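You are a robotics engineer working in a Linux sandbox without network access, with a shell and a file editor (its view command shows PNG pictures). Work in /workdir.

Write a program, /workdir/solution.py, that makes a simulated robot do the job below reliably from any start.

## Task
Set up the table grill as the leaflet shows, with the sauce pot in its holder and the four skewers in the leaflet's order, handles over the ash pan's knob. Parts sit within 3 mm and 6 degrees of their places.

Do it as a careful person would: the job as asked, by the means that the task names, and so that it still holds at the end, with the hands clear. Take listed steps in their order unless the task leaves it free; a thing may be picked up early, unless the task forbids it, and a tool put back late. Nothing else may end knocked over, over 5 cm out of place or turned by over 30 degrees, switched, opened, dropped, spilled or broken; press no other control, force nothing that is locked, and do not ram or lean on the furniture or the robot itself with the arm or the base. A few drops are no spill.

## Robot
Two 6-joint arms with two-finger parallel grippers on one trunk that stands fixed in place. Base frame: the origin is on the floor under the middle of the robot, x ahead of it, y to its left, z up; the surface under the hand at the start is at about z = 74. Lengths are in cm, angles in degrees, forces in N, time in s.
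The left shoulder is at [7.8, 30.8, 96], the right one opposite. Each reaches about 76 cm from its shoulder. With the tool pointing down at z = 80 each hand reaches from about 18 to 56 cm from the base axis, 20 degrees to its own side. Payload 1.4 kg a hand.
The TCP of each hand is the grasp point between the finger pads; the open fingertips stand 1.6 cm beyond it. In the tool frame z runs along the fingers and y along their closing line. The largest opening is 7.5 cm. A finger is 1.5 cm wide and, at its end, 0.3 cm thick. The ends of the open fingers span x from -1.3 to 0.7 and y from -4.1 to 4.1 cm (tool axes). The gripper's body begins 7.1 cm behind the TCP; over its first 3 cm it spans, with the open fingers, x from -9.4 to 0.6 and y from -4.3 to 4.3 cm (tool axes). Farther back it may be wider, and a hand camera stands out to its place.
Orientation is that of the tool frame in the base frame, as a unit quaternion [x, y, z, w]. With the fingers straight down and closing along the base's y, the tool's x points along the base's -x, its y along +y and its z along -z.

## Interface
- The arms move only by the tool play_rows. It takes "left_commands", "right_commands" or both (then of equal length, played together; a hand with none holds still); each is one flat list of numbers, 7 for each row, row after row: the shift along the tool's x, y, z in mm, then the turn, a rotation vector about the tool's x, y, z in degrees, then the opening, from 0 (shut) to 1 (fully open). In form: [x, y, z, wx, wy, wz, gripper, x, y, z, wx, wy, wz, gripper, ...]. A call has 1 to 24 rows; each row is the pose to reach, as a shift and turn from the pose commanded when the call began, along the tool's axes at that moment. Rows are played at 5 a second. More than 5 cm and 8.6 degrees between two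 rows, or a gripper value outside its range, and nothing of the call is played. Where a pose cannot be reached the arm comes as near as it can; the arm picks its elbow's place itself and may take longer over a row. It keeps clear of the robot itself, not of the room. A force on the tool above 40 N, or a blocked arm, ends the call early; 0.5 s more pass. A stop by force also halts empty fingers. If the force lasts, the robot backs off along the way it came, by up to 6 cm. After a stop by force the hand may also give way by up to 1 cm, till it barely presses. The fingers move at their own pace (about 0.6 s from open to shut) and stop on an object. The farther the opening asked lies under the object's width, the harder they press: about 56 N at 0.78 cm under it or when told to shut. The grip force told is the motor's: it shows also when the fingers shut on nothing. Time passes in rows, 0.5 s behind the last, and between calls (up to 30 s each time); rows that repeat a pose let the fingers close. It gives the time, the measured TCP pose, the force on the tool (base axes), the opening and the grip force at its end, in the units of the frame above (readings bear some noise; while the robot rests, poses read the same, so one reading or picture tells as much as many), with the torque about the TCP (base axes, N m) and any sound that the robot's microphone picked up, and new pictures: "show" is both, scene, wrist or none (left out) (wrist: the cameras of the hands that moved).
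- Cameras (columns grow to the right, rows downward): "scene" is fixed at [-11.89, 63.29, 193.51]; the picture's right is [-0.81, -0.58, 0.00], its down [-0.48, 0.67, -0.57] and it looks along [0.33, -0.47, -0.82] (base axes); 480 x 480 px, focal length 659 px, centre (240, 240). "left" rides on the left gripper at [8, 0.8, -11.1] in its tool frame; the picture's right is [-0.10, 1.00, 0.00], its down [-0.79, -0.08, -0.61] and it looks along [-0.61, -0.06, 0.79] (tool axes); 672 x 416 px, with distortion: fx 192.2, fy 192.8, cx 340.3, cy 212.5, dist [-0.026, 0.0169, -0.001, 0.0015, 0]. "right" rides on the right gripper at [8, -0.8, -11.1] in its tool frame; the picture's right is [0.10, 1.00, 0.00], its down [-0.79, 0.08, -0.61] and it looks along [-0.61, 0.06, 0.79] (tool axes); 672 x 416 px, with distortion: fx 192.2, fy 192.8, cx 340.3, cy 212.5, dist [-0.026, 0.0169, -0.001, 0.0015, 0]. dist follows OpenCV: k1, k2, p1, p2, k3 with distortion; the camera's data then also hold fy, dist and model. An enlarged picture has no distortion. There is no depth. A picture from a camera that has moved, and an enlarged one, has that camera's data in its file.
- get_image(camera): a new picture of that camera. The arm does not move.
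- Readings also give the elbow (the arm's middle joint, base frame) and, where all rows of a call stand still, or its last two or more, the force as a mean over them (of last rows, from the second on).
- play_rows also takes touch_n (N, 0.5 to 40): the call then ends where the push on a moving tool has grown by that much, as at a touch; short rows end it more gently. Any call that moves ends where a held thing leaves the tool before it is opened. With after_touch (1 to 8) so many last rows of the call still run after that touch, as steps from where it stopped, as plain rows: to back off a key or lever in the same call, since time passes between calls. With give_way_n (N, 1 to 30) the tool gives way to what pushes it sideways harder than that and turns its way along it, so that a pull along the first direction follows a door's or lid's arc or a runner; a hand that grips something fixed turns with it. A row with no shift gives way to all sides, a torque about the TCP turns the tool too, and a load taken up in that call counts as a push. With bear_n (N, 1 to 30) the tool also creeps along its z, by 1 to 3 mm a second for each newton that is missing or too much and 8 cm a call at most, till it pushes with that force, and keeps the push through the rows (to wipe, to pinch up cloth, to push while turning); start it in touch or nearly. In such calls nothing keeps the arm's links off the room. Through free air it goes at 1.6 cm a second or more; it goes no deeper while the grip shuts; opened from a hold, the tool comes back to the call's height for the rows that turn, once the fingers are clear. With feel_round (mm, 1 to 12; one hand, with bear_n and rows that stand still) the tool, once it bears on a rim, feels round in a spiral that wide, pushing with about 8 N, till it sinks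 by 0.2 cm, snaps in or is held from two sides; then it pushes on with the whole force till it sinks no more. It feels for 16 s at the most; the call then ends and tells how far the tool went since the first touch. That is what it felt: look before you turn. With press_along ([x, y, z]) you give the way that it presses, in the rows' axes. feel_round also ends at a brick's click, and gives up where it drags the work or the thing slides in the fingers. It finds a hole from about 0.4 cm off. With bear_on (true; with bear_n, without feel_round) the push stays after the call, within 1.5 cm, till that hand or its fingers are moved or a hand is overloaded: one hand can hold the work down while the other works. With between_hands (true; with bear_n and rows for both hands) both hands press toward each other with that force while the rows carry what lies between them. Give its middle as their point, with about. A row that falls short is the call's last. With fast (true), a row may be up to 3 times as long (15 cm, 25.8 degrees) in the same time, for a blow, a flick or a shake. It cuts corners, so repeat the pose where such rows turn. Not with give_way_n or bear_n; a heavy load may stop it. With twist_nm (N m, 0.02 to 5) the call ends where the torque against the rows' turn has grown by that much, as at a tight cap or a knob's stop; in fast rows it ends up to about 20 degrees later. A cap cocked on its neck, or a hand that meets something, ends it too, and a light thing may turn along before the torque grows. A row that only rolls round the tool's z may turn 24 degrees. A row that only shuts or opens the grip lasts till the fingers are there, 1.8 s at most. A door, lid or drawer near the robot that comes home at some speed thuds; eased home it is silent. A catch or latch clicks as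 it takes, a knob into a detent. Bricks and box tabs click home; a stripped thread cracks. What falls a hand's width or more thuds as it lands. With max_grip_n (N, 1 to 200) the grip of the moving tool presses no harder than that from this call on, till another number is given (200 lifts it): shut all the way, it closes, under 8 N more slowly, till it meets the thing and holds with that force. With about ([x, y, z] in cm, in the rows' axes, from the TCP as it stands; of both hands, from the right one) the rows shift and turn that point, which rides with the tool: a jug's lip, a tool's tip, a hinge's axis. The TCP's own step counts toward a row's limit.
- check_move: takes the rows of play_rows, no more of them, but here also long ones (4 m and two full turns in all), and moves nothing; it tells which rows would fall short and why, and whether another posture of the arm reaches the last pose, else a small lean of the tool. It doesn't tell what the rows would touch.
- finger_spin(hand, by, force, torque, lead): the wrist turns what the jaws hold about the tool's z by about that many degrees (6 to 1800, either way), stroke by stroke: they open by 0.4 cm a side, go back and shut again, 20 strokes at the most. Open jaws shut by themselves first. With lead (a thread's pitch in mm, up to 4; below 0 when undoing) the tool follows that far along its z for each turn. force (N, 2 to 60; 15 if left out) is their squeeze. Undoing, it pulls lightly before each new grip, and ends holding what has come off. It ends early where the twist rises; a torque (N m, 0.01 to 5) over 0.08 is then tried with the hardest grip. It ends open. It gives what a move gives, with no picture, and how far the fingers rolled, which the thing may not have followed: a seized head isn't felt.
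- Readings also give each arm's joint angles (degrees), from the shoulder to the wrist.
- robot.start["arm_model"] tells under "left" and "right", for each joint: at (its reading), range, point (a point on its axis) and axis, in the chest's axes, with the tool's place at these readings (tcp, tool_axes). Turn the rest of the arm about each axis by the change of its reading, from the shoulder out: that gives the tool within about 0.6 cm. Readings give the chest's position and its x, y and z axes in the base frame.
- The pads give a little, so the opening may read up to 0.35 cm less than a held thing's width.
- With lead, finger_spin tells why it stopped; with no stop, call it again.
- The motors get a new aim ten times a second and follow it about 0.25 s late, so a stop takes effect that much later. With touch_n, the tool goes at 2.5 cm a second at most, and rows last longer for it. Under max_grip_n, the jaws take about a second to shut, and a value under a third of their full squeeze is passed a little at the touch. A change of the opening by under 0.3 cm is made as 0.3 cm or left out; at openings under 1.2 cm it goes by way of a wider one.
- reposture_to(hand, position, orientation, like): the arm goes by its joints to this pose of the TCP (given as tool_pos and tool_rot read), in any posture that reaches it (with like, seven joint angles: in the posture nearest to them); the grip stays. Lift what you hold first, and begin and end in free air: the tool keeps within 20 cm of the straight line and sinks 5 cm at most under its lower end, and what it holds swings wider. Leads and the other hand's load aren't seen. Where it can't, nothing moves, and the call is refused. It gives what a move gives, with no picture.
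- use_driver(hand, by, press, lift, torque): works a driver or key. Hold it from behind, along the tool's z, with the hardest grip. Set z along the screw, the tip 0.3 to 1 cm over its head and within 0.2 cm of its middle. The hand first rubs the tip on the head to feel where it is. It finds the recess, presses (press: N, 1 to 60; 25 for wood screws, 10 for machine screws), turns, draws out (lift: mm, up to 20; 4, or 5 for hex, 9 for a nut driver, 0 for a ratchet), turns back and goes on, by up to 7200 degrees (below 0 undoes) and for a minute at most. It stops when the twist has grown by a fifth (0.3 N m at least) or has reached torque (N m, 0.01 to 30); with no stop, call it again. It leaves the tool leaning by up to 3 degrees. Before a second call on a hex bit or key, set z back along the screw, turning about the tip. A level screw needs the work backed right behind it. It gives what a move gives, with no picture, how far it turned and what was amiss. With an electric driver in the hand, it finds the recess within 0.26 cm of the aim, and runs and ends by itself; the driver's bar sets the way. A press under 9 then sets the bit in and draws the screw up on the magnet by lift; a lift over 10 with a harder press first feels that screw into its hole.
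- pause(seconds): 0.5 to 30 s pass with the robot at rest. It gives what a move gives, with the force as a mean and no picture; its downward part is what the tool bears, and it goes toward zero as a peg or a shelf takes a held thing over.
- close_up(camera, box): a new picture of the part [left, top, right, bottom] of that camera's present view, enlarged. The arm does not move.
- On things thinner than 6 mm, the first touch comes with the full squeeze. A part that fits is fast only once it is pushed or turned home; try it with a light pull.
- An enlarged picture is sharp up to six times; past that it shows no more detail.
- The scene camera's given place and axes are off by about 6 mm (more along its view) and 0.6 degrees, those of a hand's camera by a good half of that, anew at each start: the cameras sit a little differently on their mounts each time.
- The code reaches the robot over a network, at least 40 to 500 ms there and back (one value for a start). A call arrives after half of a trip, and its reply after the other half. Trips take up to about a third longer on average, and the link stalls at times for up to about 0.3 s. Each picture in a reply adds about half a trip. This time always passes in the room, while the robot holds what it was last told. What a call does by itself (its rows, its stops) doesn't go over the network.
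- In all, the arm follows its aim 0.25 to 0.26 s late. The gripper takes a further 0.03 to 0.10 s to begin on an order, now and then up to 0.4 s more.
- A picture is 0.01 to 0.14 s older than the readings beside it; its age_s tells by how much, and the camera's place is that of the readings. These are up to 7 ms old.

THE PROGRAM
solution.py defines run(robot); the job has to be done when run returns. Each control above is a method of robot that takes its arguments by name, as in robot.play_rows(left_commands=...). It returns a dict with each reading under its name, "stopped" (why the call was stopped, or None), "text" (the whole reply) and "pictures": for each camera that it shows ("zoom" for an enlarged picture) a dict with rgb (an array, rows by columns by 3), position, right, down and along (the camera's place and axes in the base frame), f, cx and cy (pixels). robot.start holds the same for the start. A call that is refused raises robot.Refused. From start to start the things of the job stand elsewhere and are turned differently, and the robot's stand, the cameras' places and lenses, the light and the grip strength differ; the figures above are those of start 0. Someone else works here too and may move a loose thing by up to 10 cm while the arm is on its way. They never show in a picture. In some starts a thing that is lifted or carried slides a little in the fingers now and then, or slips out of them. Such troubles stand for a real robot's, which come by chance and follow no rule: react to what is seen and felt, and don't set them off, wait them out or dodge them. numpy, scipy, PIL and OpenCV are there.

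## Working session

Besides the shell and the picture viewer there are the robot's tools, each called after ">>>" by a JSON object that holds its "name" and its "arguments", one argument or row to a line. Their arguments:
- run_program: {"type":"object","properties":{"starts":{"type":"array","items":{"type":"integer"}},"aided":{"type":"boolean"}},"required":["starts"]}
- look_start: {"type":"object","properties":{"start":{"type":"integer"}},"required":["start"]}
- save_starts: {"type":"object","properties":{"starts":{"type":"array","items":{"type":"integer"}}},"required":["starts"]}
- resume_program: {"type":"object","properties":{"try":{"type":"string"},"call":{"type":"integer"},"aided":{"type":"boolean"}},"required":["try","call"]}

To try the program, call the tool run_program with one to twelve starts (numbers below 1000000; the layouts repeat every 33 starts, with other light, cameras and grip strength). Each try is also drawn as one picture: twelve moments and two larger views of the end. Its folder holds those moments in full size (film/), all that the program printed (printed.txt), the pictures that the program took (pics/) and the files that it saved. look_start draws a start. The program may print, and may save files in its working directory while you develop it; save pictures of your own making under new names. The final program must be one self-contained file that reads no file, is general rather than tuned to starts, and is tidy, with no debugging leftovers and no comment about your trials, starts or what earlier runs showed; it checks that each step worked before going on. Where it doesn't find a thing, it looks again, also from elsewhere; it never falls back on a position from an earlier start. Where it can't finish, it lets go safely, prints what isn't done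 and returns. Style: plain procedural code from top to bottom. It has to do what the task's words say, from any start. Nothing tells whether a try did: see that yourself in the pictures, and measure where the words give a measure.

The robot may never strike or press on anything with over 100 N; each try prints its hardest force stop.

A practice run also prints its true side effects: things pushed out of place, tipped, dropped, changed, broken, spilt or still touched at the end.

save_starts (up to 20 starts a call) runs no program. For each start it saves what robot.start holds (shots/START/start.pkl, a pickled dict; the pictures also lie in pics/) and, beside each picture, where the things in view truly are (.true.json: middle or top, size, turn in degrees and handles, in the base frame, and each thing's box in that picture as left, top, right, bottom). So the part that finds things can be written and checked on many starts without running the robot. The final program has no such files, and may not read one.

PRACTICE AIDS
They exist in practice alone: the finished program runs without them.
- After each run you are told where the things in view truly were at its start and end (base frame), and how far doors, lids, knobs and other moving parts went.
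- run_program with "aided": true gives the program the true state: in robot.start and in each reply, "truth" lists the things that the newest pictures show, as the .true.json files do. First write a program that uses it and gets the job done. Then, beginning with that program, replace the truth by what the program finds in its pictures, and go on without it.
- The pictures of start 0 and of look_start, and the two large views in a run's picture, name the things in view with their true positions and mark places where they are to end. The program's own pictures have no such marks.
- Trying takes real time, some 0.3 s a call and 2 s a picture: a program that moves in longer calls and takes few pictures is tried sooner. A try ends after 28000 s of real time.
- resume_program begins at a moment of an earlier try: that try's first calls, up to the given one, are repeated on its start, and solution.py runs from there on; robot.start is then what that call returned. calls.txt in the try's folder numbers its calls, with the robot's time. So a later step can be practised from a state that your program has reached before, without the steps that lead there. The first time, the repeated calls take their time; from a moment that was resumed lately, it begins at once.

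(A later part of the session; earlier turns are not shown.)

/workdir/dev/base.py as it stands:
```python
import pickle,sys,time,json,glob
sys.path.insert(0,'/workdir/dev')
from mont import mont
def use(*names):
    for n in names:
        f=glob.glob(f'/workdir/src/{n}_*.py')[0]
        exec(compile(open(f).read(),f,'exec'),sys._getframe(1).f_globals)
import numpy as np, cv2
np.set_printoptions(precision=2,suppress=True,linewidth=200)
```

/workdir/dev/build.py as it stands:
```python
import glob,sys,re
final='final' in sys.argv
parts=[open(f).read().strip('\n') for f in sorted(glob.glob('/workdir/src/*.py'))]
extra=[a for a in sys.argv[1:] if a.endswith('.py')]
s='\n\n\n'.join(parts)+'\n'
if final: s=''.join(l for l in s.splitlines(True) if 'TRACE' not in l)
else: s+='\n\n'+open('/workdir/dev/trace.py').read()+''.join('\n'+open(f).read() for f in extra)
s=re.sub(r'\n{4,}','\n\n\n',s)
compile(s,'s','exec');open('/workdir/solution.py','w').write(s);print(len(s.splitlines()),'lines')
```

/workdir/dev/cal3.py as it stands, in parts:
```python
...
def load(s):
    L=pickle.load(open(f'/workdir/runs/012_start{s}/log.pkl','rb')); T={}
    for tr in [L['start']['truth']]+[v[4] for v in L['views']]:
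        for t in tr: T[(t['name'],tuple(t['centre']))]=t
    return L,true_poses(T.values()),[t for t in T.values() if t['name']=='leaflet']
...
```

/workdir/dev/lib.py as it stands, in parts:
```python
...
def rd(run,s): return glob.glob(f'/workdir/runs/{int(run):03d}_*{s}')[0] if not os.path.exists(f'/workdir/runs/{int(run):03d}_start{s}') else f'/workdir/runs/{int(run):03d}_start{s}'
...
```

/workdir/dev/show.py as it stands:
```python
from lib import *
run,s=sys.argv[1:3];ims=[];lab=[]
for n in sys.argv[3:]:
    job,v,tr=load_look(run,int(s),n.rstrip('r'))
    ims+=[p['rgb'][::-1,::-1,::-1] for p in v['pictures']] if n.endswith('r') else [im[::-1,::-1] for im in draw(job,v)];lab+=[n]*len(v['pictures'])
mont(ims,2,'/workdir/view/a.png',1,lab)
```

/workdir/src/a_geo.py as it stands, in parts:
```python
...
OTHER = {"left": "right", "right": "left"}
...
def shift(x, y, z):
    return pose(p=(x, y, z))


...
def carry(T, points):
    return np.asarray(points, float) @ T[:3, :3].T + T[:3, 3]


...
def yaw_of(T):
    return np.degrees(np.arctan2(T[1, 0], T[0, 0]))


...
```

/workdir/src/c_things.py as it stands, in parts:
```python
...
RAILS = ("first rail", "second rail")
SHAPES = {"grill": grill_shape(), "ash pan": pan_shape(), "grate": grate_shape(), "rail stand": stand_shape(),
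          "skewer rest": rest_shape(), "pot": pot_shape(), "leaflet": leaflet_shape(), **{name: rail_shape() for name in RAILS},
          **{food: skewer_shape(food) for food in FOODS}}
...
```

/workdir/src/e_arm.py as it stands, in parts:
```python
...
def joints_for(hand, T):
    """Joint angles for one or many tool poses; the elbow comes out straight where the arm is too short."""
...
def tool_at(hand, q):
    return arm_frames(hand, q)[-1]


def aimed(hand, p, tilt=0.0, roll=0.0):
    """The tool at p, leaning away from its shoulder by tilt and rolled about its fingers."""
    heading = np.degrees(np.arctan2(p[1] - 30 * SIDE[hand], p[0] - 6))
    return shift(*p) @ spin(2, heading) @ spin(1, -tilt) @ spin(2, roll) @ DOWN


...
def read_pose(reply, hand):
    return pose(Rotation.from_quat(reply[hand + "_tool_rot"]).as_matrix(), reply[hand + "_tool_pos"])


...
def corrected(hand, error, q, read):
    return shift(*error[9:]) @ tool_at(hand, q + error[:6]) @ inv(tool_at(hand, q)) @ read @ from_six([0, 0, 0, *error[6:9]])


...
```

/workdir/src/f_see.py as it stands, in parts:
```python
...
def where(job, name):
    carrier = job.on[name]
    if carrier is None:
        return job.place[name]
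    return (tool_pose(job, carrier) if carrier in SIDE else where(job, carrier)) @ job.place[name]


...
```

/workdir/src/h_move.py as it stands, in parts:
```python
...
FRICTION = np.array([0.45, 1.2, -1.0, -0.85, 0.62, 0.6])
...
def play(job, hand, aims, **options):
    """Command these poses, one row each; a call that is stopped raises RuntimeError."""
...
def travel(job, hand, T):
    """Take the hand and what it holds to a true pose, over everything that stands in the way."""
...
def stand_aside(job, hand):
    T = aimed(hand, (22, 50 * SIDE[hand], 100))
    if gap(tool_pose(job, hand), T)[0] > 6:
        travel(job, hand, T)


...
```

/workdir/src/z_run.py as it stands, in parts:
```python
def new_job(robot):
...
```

View /workdir/start0/pics/000_scene.png

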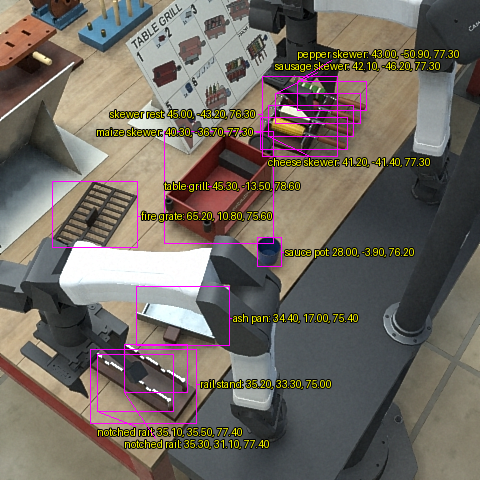

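```bash
cd /workdir; sed -n 40,70p dev/mot1.py; cat dev/dims.py | head -60; grep -E "look" runs/016_start25/trace.txt | grep true | cut -c1-260 | tail -42
```

```text
        if n.endswith('skewer'): T=flat(*t['centre'][:2],t['yaw'],t['centre'][2])@shift(0,3.45,0)
        if n=='notched rail': out[RAILS[RAILS[0] in out]]=T
        elif n in NAMES: out[NAMES[n]]=T
    return out
def start_truth(s):
    T={}
    for c in ['scene','left','right']:
        for t in json.load(open(f'/workdir/shots/{s%33}/pics/000_{c}.true.json'))['things']: T[(t['name'],tuple(t['centre']))]=t
    return true_poses(T.values())
def mount(h):
    s=SIDE[h]; u,_,v=np.linalg.svd(np.c_[[-0.0975*s,0.9952,0],[-0.787,-0.077*s,-0.612],[-0.6093,-0.06*s,0.7907]])
    return pose(u@v,(8,0.8*s,-11.1))
def overlay(pic,cam,items,scale=2,cover=()):
    im=cv2.resize(pic['rgb'][:,:,::-1],None,fx=scale,fy=scale,interpolation=cv2.INTER_CUBIC)
    for sh,T in items:
        i=edges_in_view(pic,cam,sh,T,[x for x in items if x[0] is not sh or x[1] is not T]+list(cover))
        if len(i)==0: continue
        _,px,ru,ln=edge_lines(pic,inv(cam)@T,sh,i)
        for p,r,l in zip(px,ru,ln):
            a,b=((p+0.5+r*s*l*0.25)*scale-0.5 for s in(-1,1))
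            cv2.line(im,tuple((a*16).astype(int)),tuple((b*16).astype(int)),(0,255,0),1,cv2.LINE_AA,4)
    return im
from base import *
use('a','b','d')
def grill(L=10.9,W=6.5,t=0.3,z0=0.8,zf=1.1,H=9.2,sx=7.9,sz=3.7,lx=7.9,lz=5.0,px=11.8,py=5.2,pr=0.9,p0=6.5,p1=9.0,hr=0.5,hx=15.9,R=2.9,h0=4.0,h1=5.0,ri=2.5,aw=0.9,a1=4.8):
    P=[('red',box(-L,L,-W,W,z0,zf)),('red',box(-L,L,W-t,W,zf,H)),('red',box(-sx,sx,-W,-W+t,sz,H))]
    rings=[rod(hx,0,ri,h0,h1)]
    for s in (-1,1):
        P+=[('red',box(s*(L-t),s*L,-W+t,W-t,zf,H)),('red',box(s*sx,s*L,-W,-W+t,zf,H)),('dark',box(s*lx,s*(L-t),-W+t,W-t,zf,lz))]
        for u in (-1,1):
            P.append(('dark',rod(s*px,u*py,pr,p0,p1))); rings.append(rod(s*px,u*py,hr,p0,p1))
    P+=[('dark',rod(hx,0,R,h0,h1)),('dark',box(L,hx-R+0.1,-aw,aw,h0,a1))]
    return P,rings
def pan(fw=8.4,ft=0.3,fh=2.8,w=7.6,d=12.2,h=1.8,c=0.8,t=0.25,zf=0.2,kw=1.2,kl=2.8,k0=0.5,k1=2.5):
    o=[(-w,0),(w,0),(w,d-c),(w-c,d),(-w+c,d),(-w,d-c)]
    P=[('metal',box(-fw,fw,-ft,0,0,fh)),('metal',prism(o,0,zf)),('brown',box(-kw,kw,-ft-kl,-ft,k0,k1))]
    P+=[('metal',wall(o[i],o[(i+1)%6],t,zf,h)) for i in range(6)]
    return P,[]
def grate(L=10.2,W=5.8,h=0.5,f=0.6,m=0.35,b=0.23,e=0.5,p=1.8,tl=1.8,tw=0.4,th=3.2,hb=0.5):
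    P=[('dark',box(-L,L,s*(W-f),s*W,0,h)) for s in (-1,1)]+[('dark',box(-L+e,L-e,-m,m,0,h)),('dark',box(-tl,tl,-tw,tw,h,th))]
    P+=[('dark',box(s*(L-e),s*L,-W+f,W-f,0,h)) for s in (-1,1)]
    P+=[('dark',box((k-4.5)*p-b,(k-4.5)*p+b,-W+f,W-f,0,hb)) for k in range(10)]
    return P,[]
def rail(px=11.8,r=0.4,H=6.0,z0=2.8,zn=4.8,zv=5.3,t=0.15,nb=0.45,nt=1.1,p=4.8,ht=6.0):
    P=[('metal',rod(s*px,0,r,0,H)) for s in (-1,1)]+[('metal',prism([(-px,z0),(px,z0),(px,zn),(-px,zn)],-t,t,1))]
    for k in range(5):
        a,b=(k-2.5)*p,(k-1.5)*p
        o=[(a+nb,zn),(a+nb,zv),(a+nt,ht)] if k else [(-px,zn),(-px,ht)]
        o+=[(b-nt,ht),(b-nb,zv),(b-nb,zn)] if k<4 else [(px,ht),(px,zn)]
        P.append(('metal',prism(o,-t,t,1)))
    return P,[]
def stand(L=13.5,W=3.4,H=2.0,hr=0.55,y=2.2,z=0.4,**k):
    P=[('brown',box(-L,L,-W,W,0,H))];R=[]
    for s in (-1,1):
        P+=[(c,q+[0,s*y,z]) for c,q in rail(**k)[0]]
        R+=[rod(u*11.8,s*y,hr,0,H) for u in(-1,1)]
    return P,R
stand_keys=dict(px=11.8,r=0.4,z0=2.8,zn=4.8,zv=5.3,t=0.15,nb=0.45,nt=1.1,p=4.8,ht=6.0)
def pot(r0=2.2,r1=2.5,H=4.4,ri=2.3):
    return [('blue',rod(0,0,r0,0,H,scale=r1/r0,sides=32))],[rod(0,0,ri,0,H,sides=32)]
def rest(L=11.4,W=6.0,H=1.2,y=5.2,pl=11.0,zn=3.2,zv=3.7,t=0.15,nb=0.45,nt=1.1,p=4.8,ht=4.6):
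    P=[('brown',box(-L,L,-W,W,0,H))]
    for s in(-1,1):
        P.append(('metal',prism([(-pl,H),(pl,H),(pl,zn),(-pl,zn)],s*y-t,s*y+t,1)))
        for k in range(5):
            a,b=(k-2.5)*p,(k-1.5)*p
            o=[(a+nb,zn),(a+nb,zv),(a+nt,ht)] if k else [(-pl,zn),(-pl,ht)]
            o+=[(b-nt,ht),(b-nb,zv),(b-nb,zn)] if k<4 else [(pl,ht),(pl,zn)]
            P.append(('metal',prism(o,s*y-t,s*y+t,1)))
    return P,[]
def skewer(kind,h0=-14.55,h1=-8.0,hr=0.8,bw=0.3,bt=0.1,tip=7.55,f=3.7,a=1.55,b=1.0,fc=0.0):
    P=[('handle',rod(0,0,hr,h0,h1,1)),('metal',box(-bw,bw,h1,tip,-bt,bt))]
    if kind=='maize': P.append(('yellow',rod(0,0,a,fc-f,fc+f,1)))
    if kind=='cheese': P.append(('white',box(-a,a,fc-f,fc+f,-b,b)))
    if kind=='sausage':
        for s in (-1,1):
            m=fc+s*f/2
            P+=[('red',rod(0,0,a,m-b,m+b,1)),('red',rod(0,0,a,m+b,m+f/2,1,0.6)),('red',rod(0,0,a,m-b,m-f/2,1,0.6))]
    if kind=='pepper':
        for k in range(4):
            m=fc+(k-1.5)*(2*f-b)/3
            P.append(('green',box(-a,a,m-b/2,m+b/2,-a,a)))
[79 188 164] look 12 l corr 0.42 0.7 *grill 0.74/3063 *ash p 0.78/6880 skewe 0.47/612  | ash pan true [ -1.08 -16.35  12.6 ] err [-0.05  0.18 -0.07] yaw -0.2 tilt 1 est 1.2
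[83 195 172] look 13 l corr 0.27 0.3 *grill 0.78/2391 *ash p 0.77/6868  | ash pan true [ -0.1  -15.82   6.3 ] err [-0.37  0.11  0.03] yaw -0.6 tilt 0 est 0.5
[86 200 178] look 14 l corr 0.31 0.3 *grill 0.80/2438 *ash p 0.77/6857  | ash pan true [  0.5 -15.8   6.2] err [ 0.    0.16 -0.08] yaw -0.6 tilt 1 est 0.4
[89 206 185] look 15 l corr 0.09 0.3 *grill 0.83/1865 *ash p 0.76/6903  | ash pan true [  0.11 -16.11   3.2 ] err [-0.09  0.14 -0.19] yaw -0.0 tilt 1 est 0.2
[92 211 191] look 16 l corr 0.09 0.2 *grill 0.79/2486 *ash p 0.76/5455  | ash pan true [ -0.1  -12.92   3.2 ] err [ 0.03  0.26 -0.12] yaw -0.8 tilt 1 est 0.5
[96 218 199] look 17 l corr 0.19 0.3 *grill 0.77/4448 *ash p 0.76/5826 skewe 0.45/200  | ash pan true [ 0.16 -6.1   3.3 ] err [-0.01  0.24 -0.15] yaw -0.1 tilt 1 est 0.8
[103 232 208] look 18 l corr 0.18 0.3 *grill 0.82/4259 *ash p 0.68/5034  | grill true [ 3.29 10.61  3.2 ] err [-0.1  -0.18  0.69] yaw 0.9 tilt 0 est 0.5
[107 239 214] look 19 l corr 0.15 0.1 *grill 0.81/5107 *ash p 0.72/5050 skewe 0.48/255  | ash pan true [-0.14 -6.12  2.8 ] err [ 0.01  0.15 -0.14] yaw -1.0 tilt 0 est 0.6
[115 255 228] look 21 l corr 0.11 0.3 *grill 0.76/2910 *ash p 0.57/6197  | ash pan true [ 0.13 -2.2   2.8 ] err [-0.27  0.08  0.18] yaw 0.1 tilt 0 est 1.6
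[118 260 234] look 22 l corr 0.09 0.4 *grill 0.79/2861 *ash p 0.64/6511  | ash pan true [ 0.13 -2.2   2.8 ] err [-0.28  0.02  0.26] yaw -0.0 tilt 0 est 1.9
[121 264 240] look 23 l corr 0.08 0.1 *grill 0.79/2848 *ash p 0.70/5987  | ash pan true [ 0.13 -2.2   2.8 ] err [-0.28  0.16  0.3 ] yaw -0.2 tilt 0 est 3.0
[126 278 250] look 24 l corr 0.12 0.3 *grill 0.82/4259 *ash p 0.60/4837  | ash pan true [ 0.13 -2.2   2.8 ] err [-0.27  0.1   0.43] yaw -0.2 tilt 0 est 3.7
[133 291 262] look 26 l corr 0.12 0.5 *grill 0.77/2838 *ash p 0.61/5644  | ash pan true [ 0.13 -2.2   2.8 ] err [-0.25  0.08  0.43] yaw -0.1 tilt 0 est 2.8
[136 295 268] look 27 l corr 0.18 0.0 *grill 0.75/2845 *ash p 0.63/5565  | ash pan true [ 0.13 -2.2   2.8 ] err [-0.24  0.09  0.44] yaw -0.1 tilt 0 est 2.8
[139 300 274] look 28 l corr 0.05 0.6 *grill 0.79/2898 *ash p 0.64/5259  | ash pan true [ 0.13 -2.2   2.8 ] err [-0.23  0.12  0.35] yaw -0.1 tilt 0 est 3.0
[145 315 285] look 29 l corr 0.59 1.0 *grill 0.76/4315 *ash p 0.71/4644  | ash pan true [ 0.13 -2.2   2.8 ] err [-0.26 -0.09  0.21] yaw -0.5 tilt 0 est 2.1
[152 328 296] look 31 l corr 0.33 0.3 *grill 0.70/3026 *ash p 0.79/5384  | ash pan true [ 0.13 -2.2   2.8 ] err [-0.31  0.    0.03] yaw -0.7 tilt 0 est 1.4
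[155 332 302] look 32 l corr 0.32 0.5 *grill 0.71/2978 *ash p 0.79/5394  | ash pan true [ 0.13 -2.2   2.8 ] err [-0.32 -0.    0.16] yaw -0.6 tilt 0 est 0.9
[158 337 308] look 33 l corr 0.06 0.2 *grill 0.74/2970 *ash p 0.80/5275 skewe 0.44/206  | ash pan true [ 0.13 -2.2   2.8 ] err [-0.32  0.01  0.18] yaw -0.5 tilt 0 est 0.7
[163 351 318] look 34 l corr 0.21 0.7 *grill 0.72/4653 *ash p 0.75/4926  | ash pan true [ 0.13 -2.2   2.8 ] err [-0.28  0.02  0.04] yaw -0.7 tilt 0 est 1.5
[170 364 327] look 36 l corr 0.16 0.3 *grill 0.70/2936 *ash p 0.80/5681  | ash pan true [ 0.13 -2.2   2.8 ] err [-0.31  0.01  0.03] yaw -0.8 tilt 0 est 1.5
[173 368 332] look 37 l corr 0.30 0.2 *grill 0.72/3002 *ash p 0.79/5457  | ash pan true [ 0.13 -2.2   2.8 ] err [-0.32 -0.01  0.05] yaw -0.7 tilt 0 est 1.5
[176 373 338] look 38 l corr 0.04 0.5 *grill 0.73/2945 *ash p 0.80/5273 skewe 0.41/222  | ash pan true [ 0.13 -2.2   2.8 ] err [-0.33  0.01  0.17] yaw -0.5 tilt 0 est 1.0
[245 538 449] look 50 l corr 0.34 0.4 *grill 0.66/2324 skewe 0.14/244 *grate 0.82/15077  | grate true [-0.24 -0.32 12.6 ] err [-0.25  0.01  0.15] yaw -0.1 tilt 3 est 2.2
[248 543 454] look 51 l corr 0.38 0.8 *grill 0.63/1198 *grate 0.83/15009  | grate true [ 0.24  0.1  11.7 ] err [-0.3   0.11  0.21] yaw 0.1 tilt 1 est 1.1
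[251 548 458] look 52 l corr 0.24 1.0 *grill 0.76/1382 *grate 0.82/14947  | grate true [ 0.16 -0.3  11.7 ] err [-0.29  0.1   0.02] yaw -0.9 tilt 0 est 1.1
[254 552 462] look 53 l corr 0.17 1.0 *grill 0.76/2540 *grate 0.76/14876  | grate true [-0.03 -0.51 11.5 ] err [-0.22  0.01  0.1 ] yaw 0.0 tilt 1 est 1.0
[257 556 466] look 54 l corr 0.33 1.5 *grill 0.55/1416 *grate 0.82/14926  | grate true [ 0.64  0.12 12.8 ] err [-0.62 -0.18  0.24] yaw -0.3 tilt 1 est 2.9
[261 564 473] look 55 l corr 0.45 0.7 *grill 0.74/3659 *grate 0.47/14145  | grate true [1.24 0.34 8.7 ] err [-0.3  -0.04  0.02] yaw -0.4 tilt 13 est 3.8
[264 568 479] look 56 l corr 0.22 0.3 *grill 0.82/3324 *grate 0.48/13894  | grate true [1.24 0.34 8.6 ] err [-0.21 -0.09 -0.09] yaw -0.1 tilt 14 est 4.2
[267 573 485] look 57 l corr 0.10 0.9 *grill 0.82/3599 *grate 0.49/13633  | grate true [1.24 0.34 8.6 ] err [-0.19 -0.01 -0.21] yaw 0.0 tilt 14 est 3.9
[270 579 494] look 58 l corr 0.37 0.4 *grill 0.75/4433 ash p 0.45/1209 *grate 0.44/13416 pot 0.50/286  | grate true [-0.65 -0.03  8.2 ] err [-0.21  0.   -0.14] yaw -0.9 tilt 8 est 4.0
[273 584 501] look 59 l corr 0.23 0.3 *grill 0.76/3713 *grate 0.45/13688  | grate true [-0.25 -0.12 10.1 ] err [-0.66 -0.06  0.05] yaw -0.9 tilt 9 est 2.4
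[276 589 508] look 60 l corr 0.32 1.4 *grill 0.40/1863 skewe 0.36/215 *grate 0.51/13225  | grate true [ 0.35  0.01 11.5 ] err [-0.28  0.03  0.02] yaw -1.1 tilt 9 est 1.9
```

```bash
cd /workdir; python3 dev/show.py 16 25 51r 54 57
```

```text
(no output)
```

View /workdir/view/a.png

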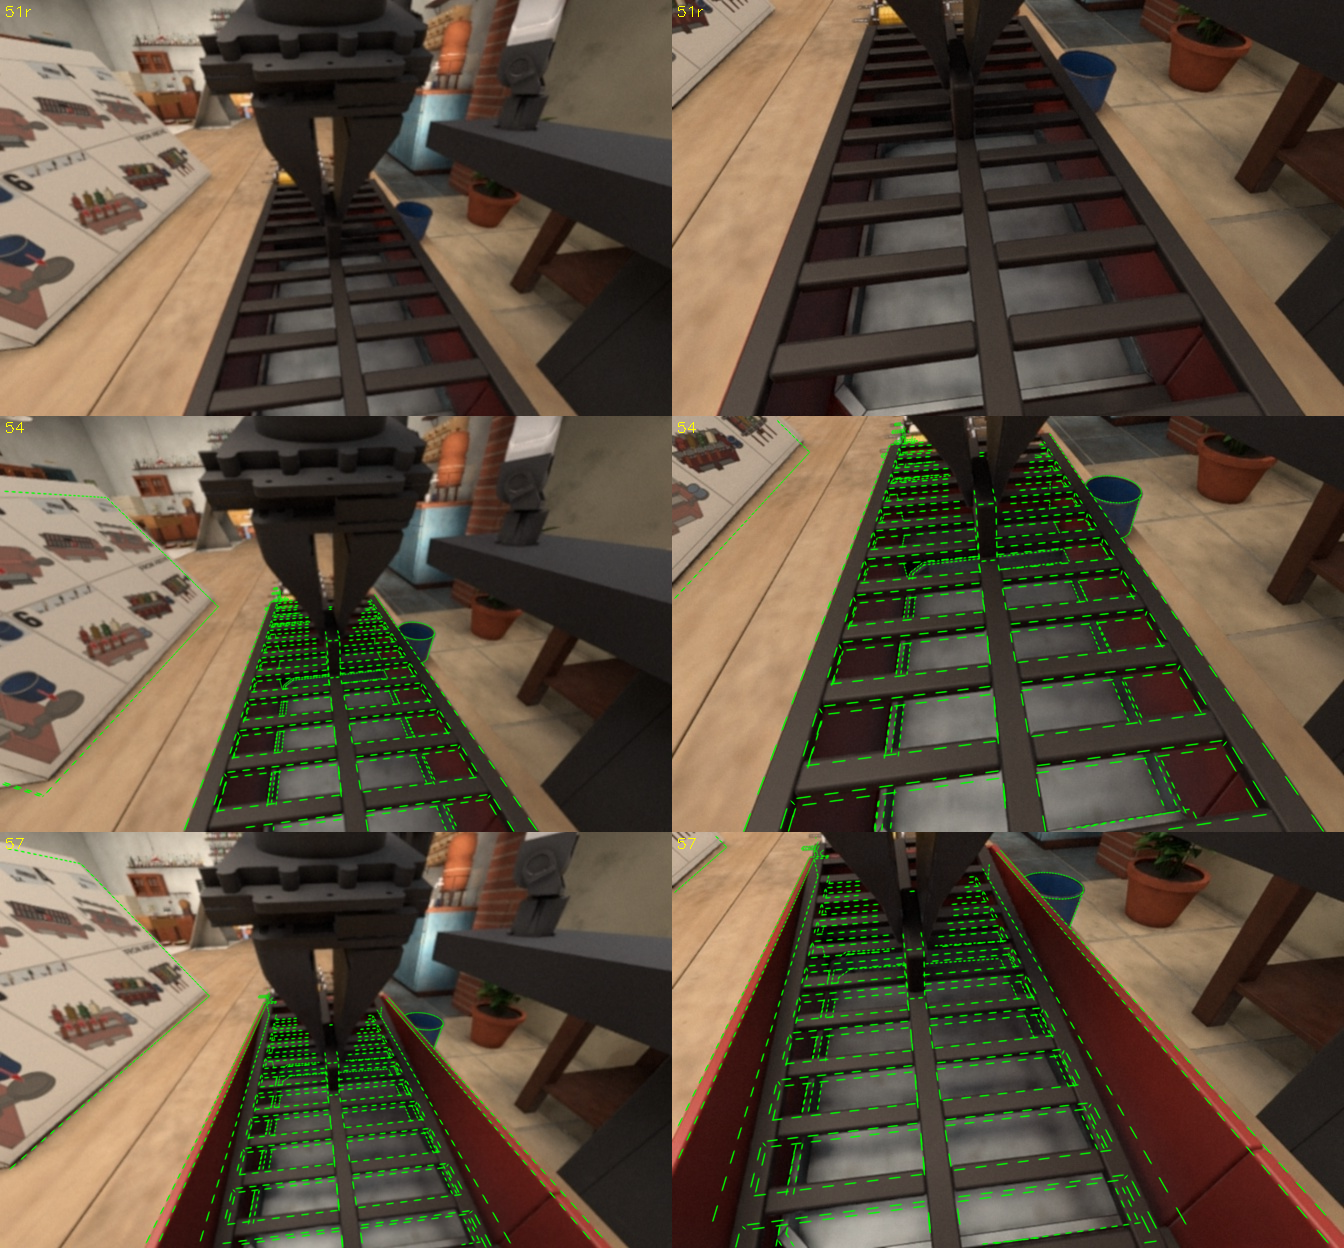

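```bash
cd /workdir; cat > dev/cons.py <<'E'
from lib import *
run,s,name=sys.argv[1],int(sys.argv[2]),sys.argv[3]
ns=list(range(int(sys.argv[4]),int(sys.argv[5])+1))
tn={'grate':'fire grate','pot':'sauce pot'}.get(name,name)
ref=None
for n in ns:
    st,v,tr=pickle.load(open(rd(run,s)+f'/look{n}.pkl','rb'));job=SimpleNamespace(**st)
    h=v['hand']
    if job.on[name]!=h: continue
    ts=[t for t in tr if t['name']==tn or (name in RAILS and t['name']=='notched rail')]
    if ref is None: ref=(job.error[h].copy(),job.place[name].copy(),None)
    T=corrected(h,ref[0],v['joints'],v['read'])@ref[1]
    c=carry(T,SHAPES[name]['middle'])
    t=min(ts,key=lambda t:np.linalg.norm(t['centre']-c))
    g=[t for t in tr if t['name']=='table grill']
    print(n,'true',t['centre'],'yaw',t['yaw'],'tilt',t['tilt'],'readings-true',c-t['centre'],'yaw %.1f'%((yaw_of(T)-t['yaw']+90)%180-90),'est-true',carry(where(job,name),SHAPES[name]['middle'])-t['centre'],'grill',(carry(where(job,'grill'),SHAPES['grill']['middle'])-g[0]['centre']) if g else '', g[0]['centre'] if g else '')
E
cd dev; python3 cons.py 16 25 grate 50 54; python3 cons.py 16 25 "ash pan" 12 17;  python3 cons.py 16 30 "pot" 1 12
```

```text
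50 true [45.4, -1.7, 86.6] yaw -92.0 tilt 3 readings-true [0.29 0.4  0.08] yaw -0.1 est-true [0.32 0.51 0.07] grill [0.29 0.25 0.45] [45.6, -5.0, 78.6]
51 true [45.8, -2.2, 85.7] yaw -92.0 tilt 1 readings-true [0.18 0.37 0.09] yaw 0.0 est-true [0.54 0.68 0.13] grill [0.42 0.37 0.45] [45.6, -5.0, 78.6]
52 true [45.4, -2.1, 85.7] yaw -91.0 tilt 0 readings-true [0.2  0.34 0.09] yaw -0.8 est-true [ 0.64  0.75 -0.05] grill [0.57 0.46 0.45] [45.6, -5.0, 78.6]
53 true [45.2, -1.9, 85.5] yaw -92.0 tilt 1 readings-true [0.21 0.31 0.14] yaw 0.0 est-true [0.54 0.6  0.04] grill [0.58 0.38 0.46] [45.6, -5.0, 78.6]
54 true [45.8, -2.6, 86.8] yaw -92.0 tilt 1 readings-true [0.3  0.47 0.05] yaw -0.1 est-true [0.48 0.86 0.18] grill [0.69 0.22 0.47] [45.6, -5.0, 78.6]
12 true [29.5, -0.3, 86.6] yaw -94.0 tilt 1 readings-true [ 0.67 -0.03 -0.11] yaw 0.3 est-true [ 0.73  0.02 -0.1 ] grill [0.6  0.14 0.48] [45.7, -5.0, 78.6]
13 true [30.0, -1.3, 80.3] yaw -92.0 tilt 0 readings-true [ 0.57 -0.09 -0.07] yaw 0.5 est-true [ 0.51  0.21 -0.01] grill [0.49 0.23 0.47] [45.7, -5.0, 78.6]
14 true [30.0, -1.9, 80.2] yaw -91.0 tilt 1 readings-true [ 0.55 -0.06 -0.13] yaw 0.1 est-true [ 0.61 -0.07 -0.12] grill [0.5  0.19 0.48] [45.7, -5.0, 78.6]
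15 true [29.7, -1.5, 77.2] yaw -92.0 tilt 1 readings-true [ 0.58  0.03 -0.07] yaw 0.6 est-true [ 0.6   0.12 -0.22] grill [0.51 0.26 0.48] [45.7, -5.0, 78.6]
16 true [32.9, -1.4, 77.2] yaw -91.0 tilt 1 readings-true [ 0.63  0.01 -0.1 ] yaw -0.3 est-true [ 0.71  0.02 -0.16] grill [0.5  0.24 0.48] [45.7, -5.0, 78.6]
17 true [39.7, -1.9, 77.3] yaw -92.0 tilt 1 readings-true [ 0.65  0.14 -0.17] yaw 0.4 est-true [ 0.59  0.27 -0.19] grill [0.41 0.36 0.48] [45.7, -5.0, 78.6]Traceback (most recent call last):
  File "/workdir/dev/cons.py", line 7, in <module>
    st,v,tr=pickle.load(open(rd(run,s)+f'/look{n}.pkl','rb'));job=SimpleNamespace(**st)
                        ~~~~^^^^^^^^^^^^^^^^^^^^^^^^^^^^^^^^
FileNotFoundError: [Errno 2] No such file or directory: '/workdir/runs/016_start30/look5.pkl'
```

```bash
cd /workdir; grep -E "home|closed" runs/016_start25/trace.txt | cut -c1-200 | tail -48; cat dev/x_dith.py | head -50
```

```text
[33 88 77] home grill None 3.60 [ 0.26  0.16  0.14 -0.65  0.15  0.14] lag [-0.27  0.52 -0.24] [-0.17 -0.14 -0.17]
[36 94 82] home grill None 0 [ 0.16  0.25  0.01 -0.36  0.04  0.07] lag [-0.09  0.4  -0.14] [-0.22 -0.15 -0.02]
[39 98 85] home grill None 0 [-0.01 -0.04 -0.35  0.19 -0.18  0.08] lag [ 0.17 -0.22 -0.07] [ 0.04 -0.01  0.35]
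[42 102 89] home grill None 0 [ 0.01 -0.01  0.02 -0.05  0.05  0.08] lag [-0.05  0.07 -0.08] [ 0.01  0.01 -0.04]
[43 104 91] closed grill 0.40 [-0.01  0.01 -0.02  0.05 -0.05 -0.08]
[68 164 142] home ash pan None 3.60 [-0.1  -0.26 -0.18 -0.1   0.81 -0.27] lag [0.   0.26 0.15] [-0.02  0.   -0.01]
[71 169 147] home ash pan None 0 [-0.03 -0.07 -0.    0.35  0.17 -0.29] lag [0.11 0.39 0.29] [-0.12 -0.01  0.03]
[72 171 148] closed ash pan 3.52 [ 0.03  0.07  0.   -0.35 -0.17  0.29]
[83 195 172] home grill ash pan 3 [-0.5   0.11  0.2  -0.18 -0.43 -0.6 ] lag [-0.12  0.11 -0.06] [0.05 0.09 0.16]
[86 200 178] home grill ash pan 3 [ 0.53  0.2  -0.06  0.38  0.02  0.44] lag [-0.24 -0.16  0.04] [ 0.1  -0.13  0.04]
[89 206 185] home grill ash pan 0 [ 0.02 -0.15 -0.14  0.05  0.22 -0.02] lag [ 0.08  0.04 -0.04] [-0.1   0.07 -0.06]
[92 211 191] home grill ash pan 0 [-0.05 -0.14  0.   -0.31 -0.35  0.16] lag [ 0.17  0.34 -0.02] [-0.19  0.09 -0.05]
[96 218 199] home grill ash pan 0 [ 0.14 -0.06  0.11 -0.76 -0.36 -0.13] lag [-0.11  0.07 -0.1 ] [-0.02 -0.12  0.01]
[111 246 219] home grill None 0 [ 0.03  0.1  -0.07  0.11  0.17  0.27] lag [ 0.25  0.14 -0.06] [-0.    0.04  0.1 ]
[130 285 256] home grill None 0 [ 0.12 -0.02 -0.28  0.45  0.52 -0.64] lag [0.24 0.1  0.24] [-0.02  0.23  0.1 ]
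[149 322 290] home grill None 0 [ 0.27  0.07  0.24 -0.4  -0.07  0.13] lag [0.07 0.2  0.14] [0.   0.14 0.06]
[167 358 322] home grill None 0 [ 0.1   0.09  0.03 -0.05  0.15  0.03] lag [0.13 0.05 0.1 ] [0.04 0.07 0.05]
[185 397 355] home grate None 1.50 [-0.22  0.01 -0.28 -0.03 -0.05 -0.11] lag [ 0.03 -0.1   0.03] [-0.05 -0.02  0.33]
[188 401 358] home grate None 1.50 [ 0.06  0.04  0.07 -0.04  0.08  0.05] lag [ 0.    0.06 -0.  ] [-0.04  0.06 -0.09]
[207 453 391] home grate None 1.50 [-0.21  0.2  -0.24 -0.27 -0.06 -0.15] lag [ 0.14 -0.08  0.25] [-0.05  0.19  0.28]
[210 457 393] home grate None 1.50 [ 0.26  0.08  0.11 -0.23  0.32  0.12] lag [0.18 0.34 0.05] [-0.17  0.05 -0.19]
[229 507 424] home grate None 3.60 [ 0.25 -0.1   0.09  0.37  0.53 -0.17] lag [ 0.19  0.65 -0.03] [-0.37  0.08 -0.29]
[232 513 427] home grate None 0 [ 0.58 -0.43  0.39  0.88  0.94 -0.3 ] lag [ 0.13  1.35 -0.08] [-0.62  0.14 -0.59]
[235 517 430] home grate None 0 [-0.46  0.32 -0.3  -0.7  -0.55  0.39] lag [ 0.01 -0.96 -0.04] [ 0.44 -0.1   0.44]
[238 521 433] home grate None 0 [-0.29  0.11 -0.18 -0.35 -0.4   0.15] lag [-0.19 -0.48 -0.01] [ 0.18 -0.05  0.27]
[239 523 435] closed grate 0.80 [ 0.29 -0.11  0.17  0.35  0.4  -0.15]
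[248 543 454] home grill grate 5.80 [ 0.06 -0.19 -0.07  1.08  0.29  0.07] lag [-0.05  0.21  0.11] [ 0.04 -0.01 -0.14]
[251 548 458] home grill grate 5.80 [ 0.14  0.22 -0.26  1.13  0.19  0.09] lag [0.4  0.44 0.17] [-0.17  0.12 -0.1 ]
[254 552 462] home grill grate 5.80 [ 0.29  0.49 -0.38  0.09 -0.96  0.01] lag [ 0.66  0.92 -0.06] [-0.37  0.26 -0.44]
[257 556 466] home grill grate 5.80 [-0.07 -0.01  1.06 -2.22  1.88 -0.3 ] lag [-0.73 -1.06  0.01] [ 0.2  -0.24  0.87]
[261 564 473] home grill grate 0.50 [-1.04 -0.3   2.04 -0.17  3.79 -0.43] lag [-2.28 -0.34 -0.43] [ 0.06 -0.54  2.21]
[264 568 479] home grill grate 0.50 [-1.14 -0.28  1.83 -1.15  4.   -0.11] lag [-2.44 -0.96 -0.18] [ 0.31 -0.83  1.92]
[267 573 485] home grill grate 0.50 [-1.15 -0.33  1.71 -0.3   3.89  0.01] lag [-2.34 -1.13  0.01] [ 0.37 -0.79  1.78]
[270 579 494] home grill grate 5.80 [ 0.98  0.05 -3.92  1.32 -3.82  0.13] lag [3.67 0.99 0.07] [-0.1   0.67 -3.71]
[273 584 501] home grill grate 5.80 [ 0.95  0.22 -1.83  2.29 -0.82  0.12] lag [2.02 1.   0.3 ] [-0.16  0.47 -1.94]
def run(robot):
    job=new_job(robot);rng=np.random.default_rng(1);out={}
    R={'a':(2,np.linspace(1.25,.8,10)),'b':(2,np.linspace(1.7,.8,16)),'c':(2,np.linspace(1.45,.75,20)),'d':(1,np.linspace(2.6,1.0,16)),'e':(1,np.linspace(2.0,.8,20)),'f':(3,np.linspace(1.35,.7,21)),'g':(2,np.linspace(1.5,1.0,12))}
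    for hand,p,t in (('left',(42,0,92),10),('right',(32,-15,90),0)):
        T0=aimed(hand,p,t);stand_aside(job,OTHER[hand]);travel(job,hand,T0)
        for k,(h,A) in R.items():
            for n in range(7):
                T=shift(*rng.normal(0,.25,3))@T0
                sg=np.where(np.arange(len(A))%(2*h)<h,1,-1);q=joints_for(hand,T)
                play(job,hand,[tool_at(hand,q+s*a*FRICTION) for s,a in zip(sg,A)]+[T])
                Rd=read_pose(job.reply,hand)
                out.setdefault((hand,k),[]).append(np.r_[Rd[:3,3]-T[:3,3],joints_for(hand,Rd)-q])
    for k,v in out.items():
        v=np.array(v);TRACE(k,'sd',v.std(0),'mean',v.mean(0))
```

```bash
cd /workdir; ls dev; cat > dev/x_hyst.py <<'E'
def run(robot):
    job=new_job(robot);out=[]
    for hand,p,t in (('left',(45,-2,88),24),('left',(36,15,82),0),('right',(58,-10,80),35),('right',(46,-20,90),12)):
        T0=aimed(hand,p,t);stand_aside(job,OTHER[hand]);travel(job,hand,shift(0,0,8)@T0)
        q=joints_for(hand,shift(0,0,8)@T0)
        steps=np.r_[np.linspace(0,2.4,9)[1:],np.linspace(2.4,-2.4,21)[1:],np.linspace(-2.4,2.4,11)[1:],[2.5,2.6,2.7,2.8,0,0]]
        for a in steps:
            c=q+a*FRICTION
            play(job,hand,[tool_at(hand,c)]*2)
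            out.append((hand,p,a,c,joints_for(hand,read_pose(job.reply,hand)),job.reply['t'],job.reply[hand+'_force']))
    _pk.dump(out,open('hyst.pkl','wb'))
E
python3 dev/build.py dev/x_hyst.py
```

```text
__pycache__
base.py
build.py
cal.pkl
cal.py
cal2.py
cal3.pkl
cal3.py
col.py
cons.py
det.py
dims.py
ed.py
fing.py
k0.py
kin.py
lay.py
lay2.py
lays.pkl
lib.py
mklay.py
mont.py
mot0.py
mot1.py
plan.py
sheet.py
show.py
t.py
top.py
trace.py
v1.py
v2.py
v3.py
v4.py
v5.py
v6.py
x_dith.py
x_survey.py
1798 lines
```

>>> {"name": "run_program", "arguments": {
  "starts": [0,5]
}}

```text
start 0: the program ran to its end; ended at 218 s after 186 calls; force stops 0; side effects: none; picture: runs/017_start0/film.png
truly, at the start (base frame, cm): table grill middle [45.3, -13.5, 78.6], turned -89.0 degrees; ash pan middle [34.4, 17.0, 75.4], turned -164.0 degrees; fire grate middle [65.2, 10.8, 75.6], turned 103.0 degrees; notched rail middle [35.1, 35.5, 77.4], turned 3.0 degrees; notched rail middle [35.3, 31.1, 77.4], turned 3.0 degrees; sausage skewer middle [42.1, -46.2, 77.3], turned -79.0 degrees; maize skewer middle [40.3, -36.7, 77.3], turned -79.0 degrees; pepper skewer middle [43.0, -50.9, 77.3], turned -79.0 degrees; cheese skewer middle [41.2, -41.4, 77.3], turned -79.0 degrees; sauce pot middle [28.0, -3.9, 76.2], turned 14.0 degrees; rail stand middle [35.2, 33.3, 75.0], turned -87.0 degrees; skewer rest middle [45.0, -43.2, 76.3], turned -79.0 degrees
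truly, at the end (base frame, cm): table grill middle [45.3, -13.5, 78.6], turned -89.0 degrees; ash pan middle [34.4, 17.0, 75.4], turned -164.0 degrees; fire grate middle [65.2, 10.8, 75.6], turned 103.0 degrees; notched rail middle [35.1, 35.5, 77.4], turned 3.0 degrees; notched rail middle [35.3, 31.1, 77.4], turned 3.0 degrees; sausage skewer middle [42.1, -46.2, 77.3], turned -79.0 degrees; maize skewer middle [40.3, -36.7, 77.3], turned -79.0 degrees; pepper skewer middle [43.0, -50.9, 77.3], turned -79.0 degrees; cheese skewer middle [41.2, -41.4, 77.3], turned -79.0 degrees; sauce pot middle [28.0, -3.9, 76.2], turned 14.0 degrees; skewer rest middle [45.0, -43.2, 76.3], turned -79.0 degrees; leaflet middle [70.2, -38.1, 87.3], turned -88.0 degrees; rail stand middle [35.2, 33.3, 75.0], turned -87.0 degrees

start 5: the program ran to its end; ended at 213 s after 186 calls; force stops 0; side effects: none; picture: runs/017_start5/film.png
truly, at the start (base frame, cm): table grill middle [43.3, -11.4, 78.6], turned -92.0 degrees; ash pan middle [39.9, 16.4, 75.4], turned -96.0 degrees; fire grate middle [62.8, 14.6, 75.6], turned -168.0 degrees; notched rail middle [41.8, 34.4, 77.4], turned -7.0 degrees; notched rail middle [41.2, 30.0, 77.4], turned -7.0 degrees; sausage skewer middle [40.5, -49.4, 77.3], turned -72.0 degrees; maize skewer middle [37.5, -40.3, 77.3], turned -72.0 degrees; pepper skewer middle [42.0, -54.0, 77.3], turned -72.0 degrees; cheese skewer middle [39.0, -44.8, 77.3], turned -72.0 degrees; sauce pot middle [30.0, -12.1, 76.2], turned -90.0 degrees; rail stand middle [41.5, 32.2, 75.0], turned -97.0 degrees; skewer rest middle [43.0, -46.0, 76.3], turned -72.0 degrees; leaflet middle [66.3, -40.8, 87.3], turned -94.0 degrees
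truly, at the end (base frame, cm): table grill middle [43.3, -11.4, 78.6], turned -92.0 degrees; ash pan middle [39.9, 16.4, 75.4], turned -96.0 degrees; fire grate middle [62.8, 14.6, 75.6], turned -168.0 degrees; notched rail middle [41.8, 34.4, 77.4], turned -7.0 degrees; notched rail middle [41.2, 30.0, 77.4], turned -7.0 degrees; sausage skewer middle [40.5, -49.4, 77.3], turned -72.0 degrees; maize skewer middle [37.5, -40.3, 77.3], turned -72.0 degrees; pepper skewer middle [42.0, -54.0, 77.3], turned -72.0 degrees; cheese skewer middle [39.0, -44.8, 77.3], turned -72.0 degrees; sauce pot middle [30.0, -12.1, 76.2], turned -90.0 degrees; leaflet middle [66.3, -40.8, 87.3], turned -94.0 degrees; skewer rest middle [43.0, -46.0, 76.3], turned -72.0 degrees; rail stand middle [41.5, 32.2, 75.0], turned -97.0 degrees
```

```bash
cd /workdir; cat > dev/hy.py <<'E'
from lib import *
W,H=220,170
im=np.full((H*4,W*6,3),255,np.uint8)
for s,col in((0,(200,0,0)),(5,(0,0,220))):
    o=pickle.load(open(f'/workdir/runs/017_start{s}/hyst.pkl','rb'));n=len(o)//4
    for i in range(4):
        d=o[i*n:(i+1)*n];c=np.array([x[3] for x in d]);q=np.array([x[4] for x in d]);a=np.array([x[2] for x in d])
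        off=c-q
        print(s,i,'up',off[7],off[37],'dn',off[27],'band/F',(off[37]-off[27])/2/FRICTION)
        for j in range(6):
            x=(c[:,j]-c[-1,j])/FRICTION[j];y=(q[:,j]-q[:,j].mean())/FRICTION[j]
            P=np.c_[j*W+W/2+x*36,i*H+H/2-y*36].astype(np.int32)
            cv2.polylines(im,[P],False,col,1,cv2.LINE_AA)
            for p in P: cv2.circle(im,tuple(int(v) for v in p),1,col,-1)
cv2.imwrite('/workdir/view/a.png',im)
E
cd dev; python3 hy.py
```

```text
0 0 up [ 0.32  1.15 -0.67 -0.73  0.55  0.7 ] [ 0.33  1.35 -0.81 -1.06  0.52  0.67] dn [-0.26 -1.64  0.57  0.78 -0.56 -0.87] band/F [0.67 1.25 0.69 1.09 0.87 1.28]
0 1 up [ 0.33  1.09 -0.99 -0.43  0.71  0.49] [ 0.33  1.26 -0.69 -0.56  0.74  0.48] dn [-0.38 -1.43  0.64  0.55 -0.61 -0.8 ] band/F [0.79 1.12 0.66 0.65 1.09 1.07]
0 2 up [ 0.37  1.19 -0.99 -0.93  0.59  0.57] [ 0.33  1.35 -0.94 -1.39  0.61  0.5 ] dn [-0.47 -1.83  0.71  0.57 -0.91 -0.64] band/F [0.89 1.33 0.82 1.16 1.22 0.95]
0 3 up [ 0.24  1.02 -0.96 -0.9   0.52  0.42] [ 0.49  1.28 -1.14 -0.67  0.99  0.63] dn [-0.57 -1.28  0.4   0.88 -1.03 -0.59] band/F [1.17 1.06 0.77 0.91 1.63 1.01]
5 0 up [ 0.4   1.74 -1.61 -0.34  0.61  0.39] [ 0.38  1.74 -1.26 -0.49  0.53  0.39] dn [-0.54 -1.38  0.26  0.98 -0.48 -0.54] band/F [1.03 1.3  0.76 0.86 0.81 0.77]
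5 1 up [ 0.22  1.31 -1.38 -0.3   0.6   0.62] [ 0.3   1.11 -0.99 -0.82  0.68  0.59] dn [-0.56 -1.08  0.5   0.86 -0.38 -0.51] band/F [0.96 0.91 0.75 0.99 0.86 0.92]
5 2 up [ 0.33  1.34 -0.74 -1.28  0.33  0.62] [ 0.54  1.32 -0.67 -1.47  0.85  0.77] dn [-0.3  -1.58  0.57  0.86 -0.47 -0.72] band/F [0.93 1.21 0.62 1.37 1.07 1.24]
5 3 up [ 0.49  1.2  -0.7  -0.74  0.49  0.58] [ 0.66  1.26 -1.33 -0.71  0.92  0.57] dn [-0.41 -1.22  0.27  1.1  -0.68 -0.57] band/F [1.19 1.04 0.8  1.06 1.3  0.95]
```

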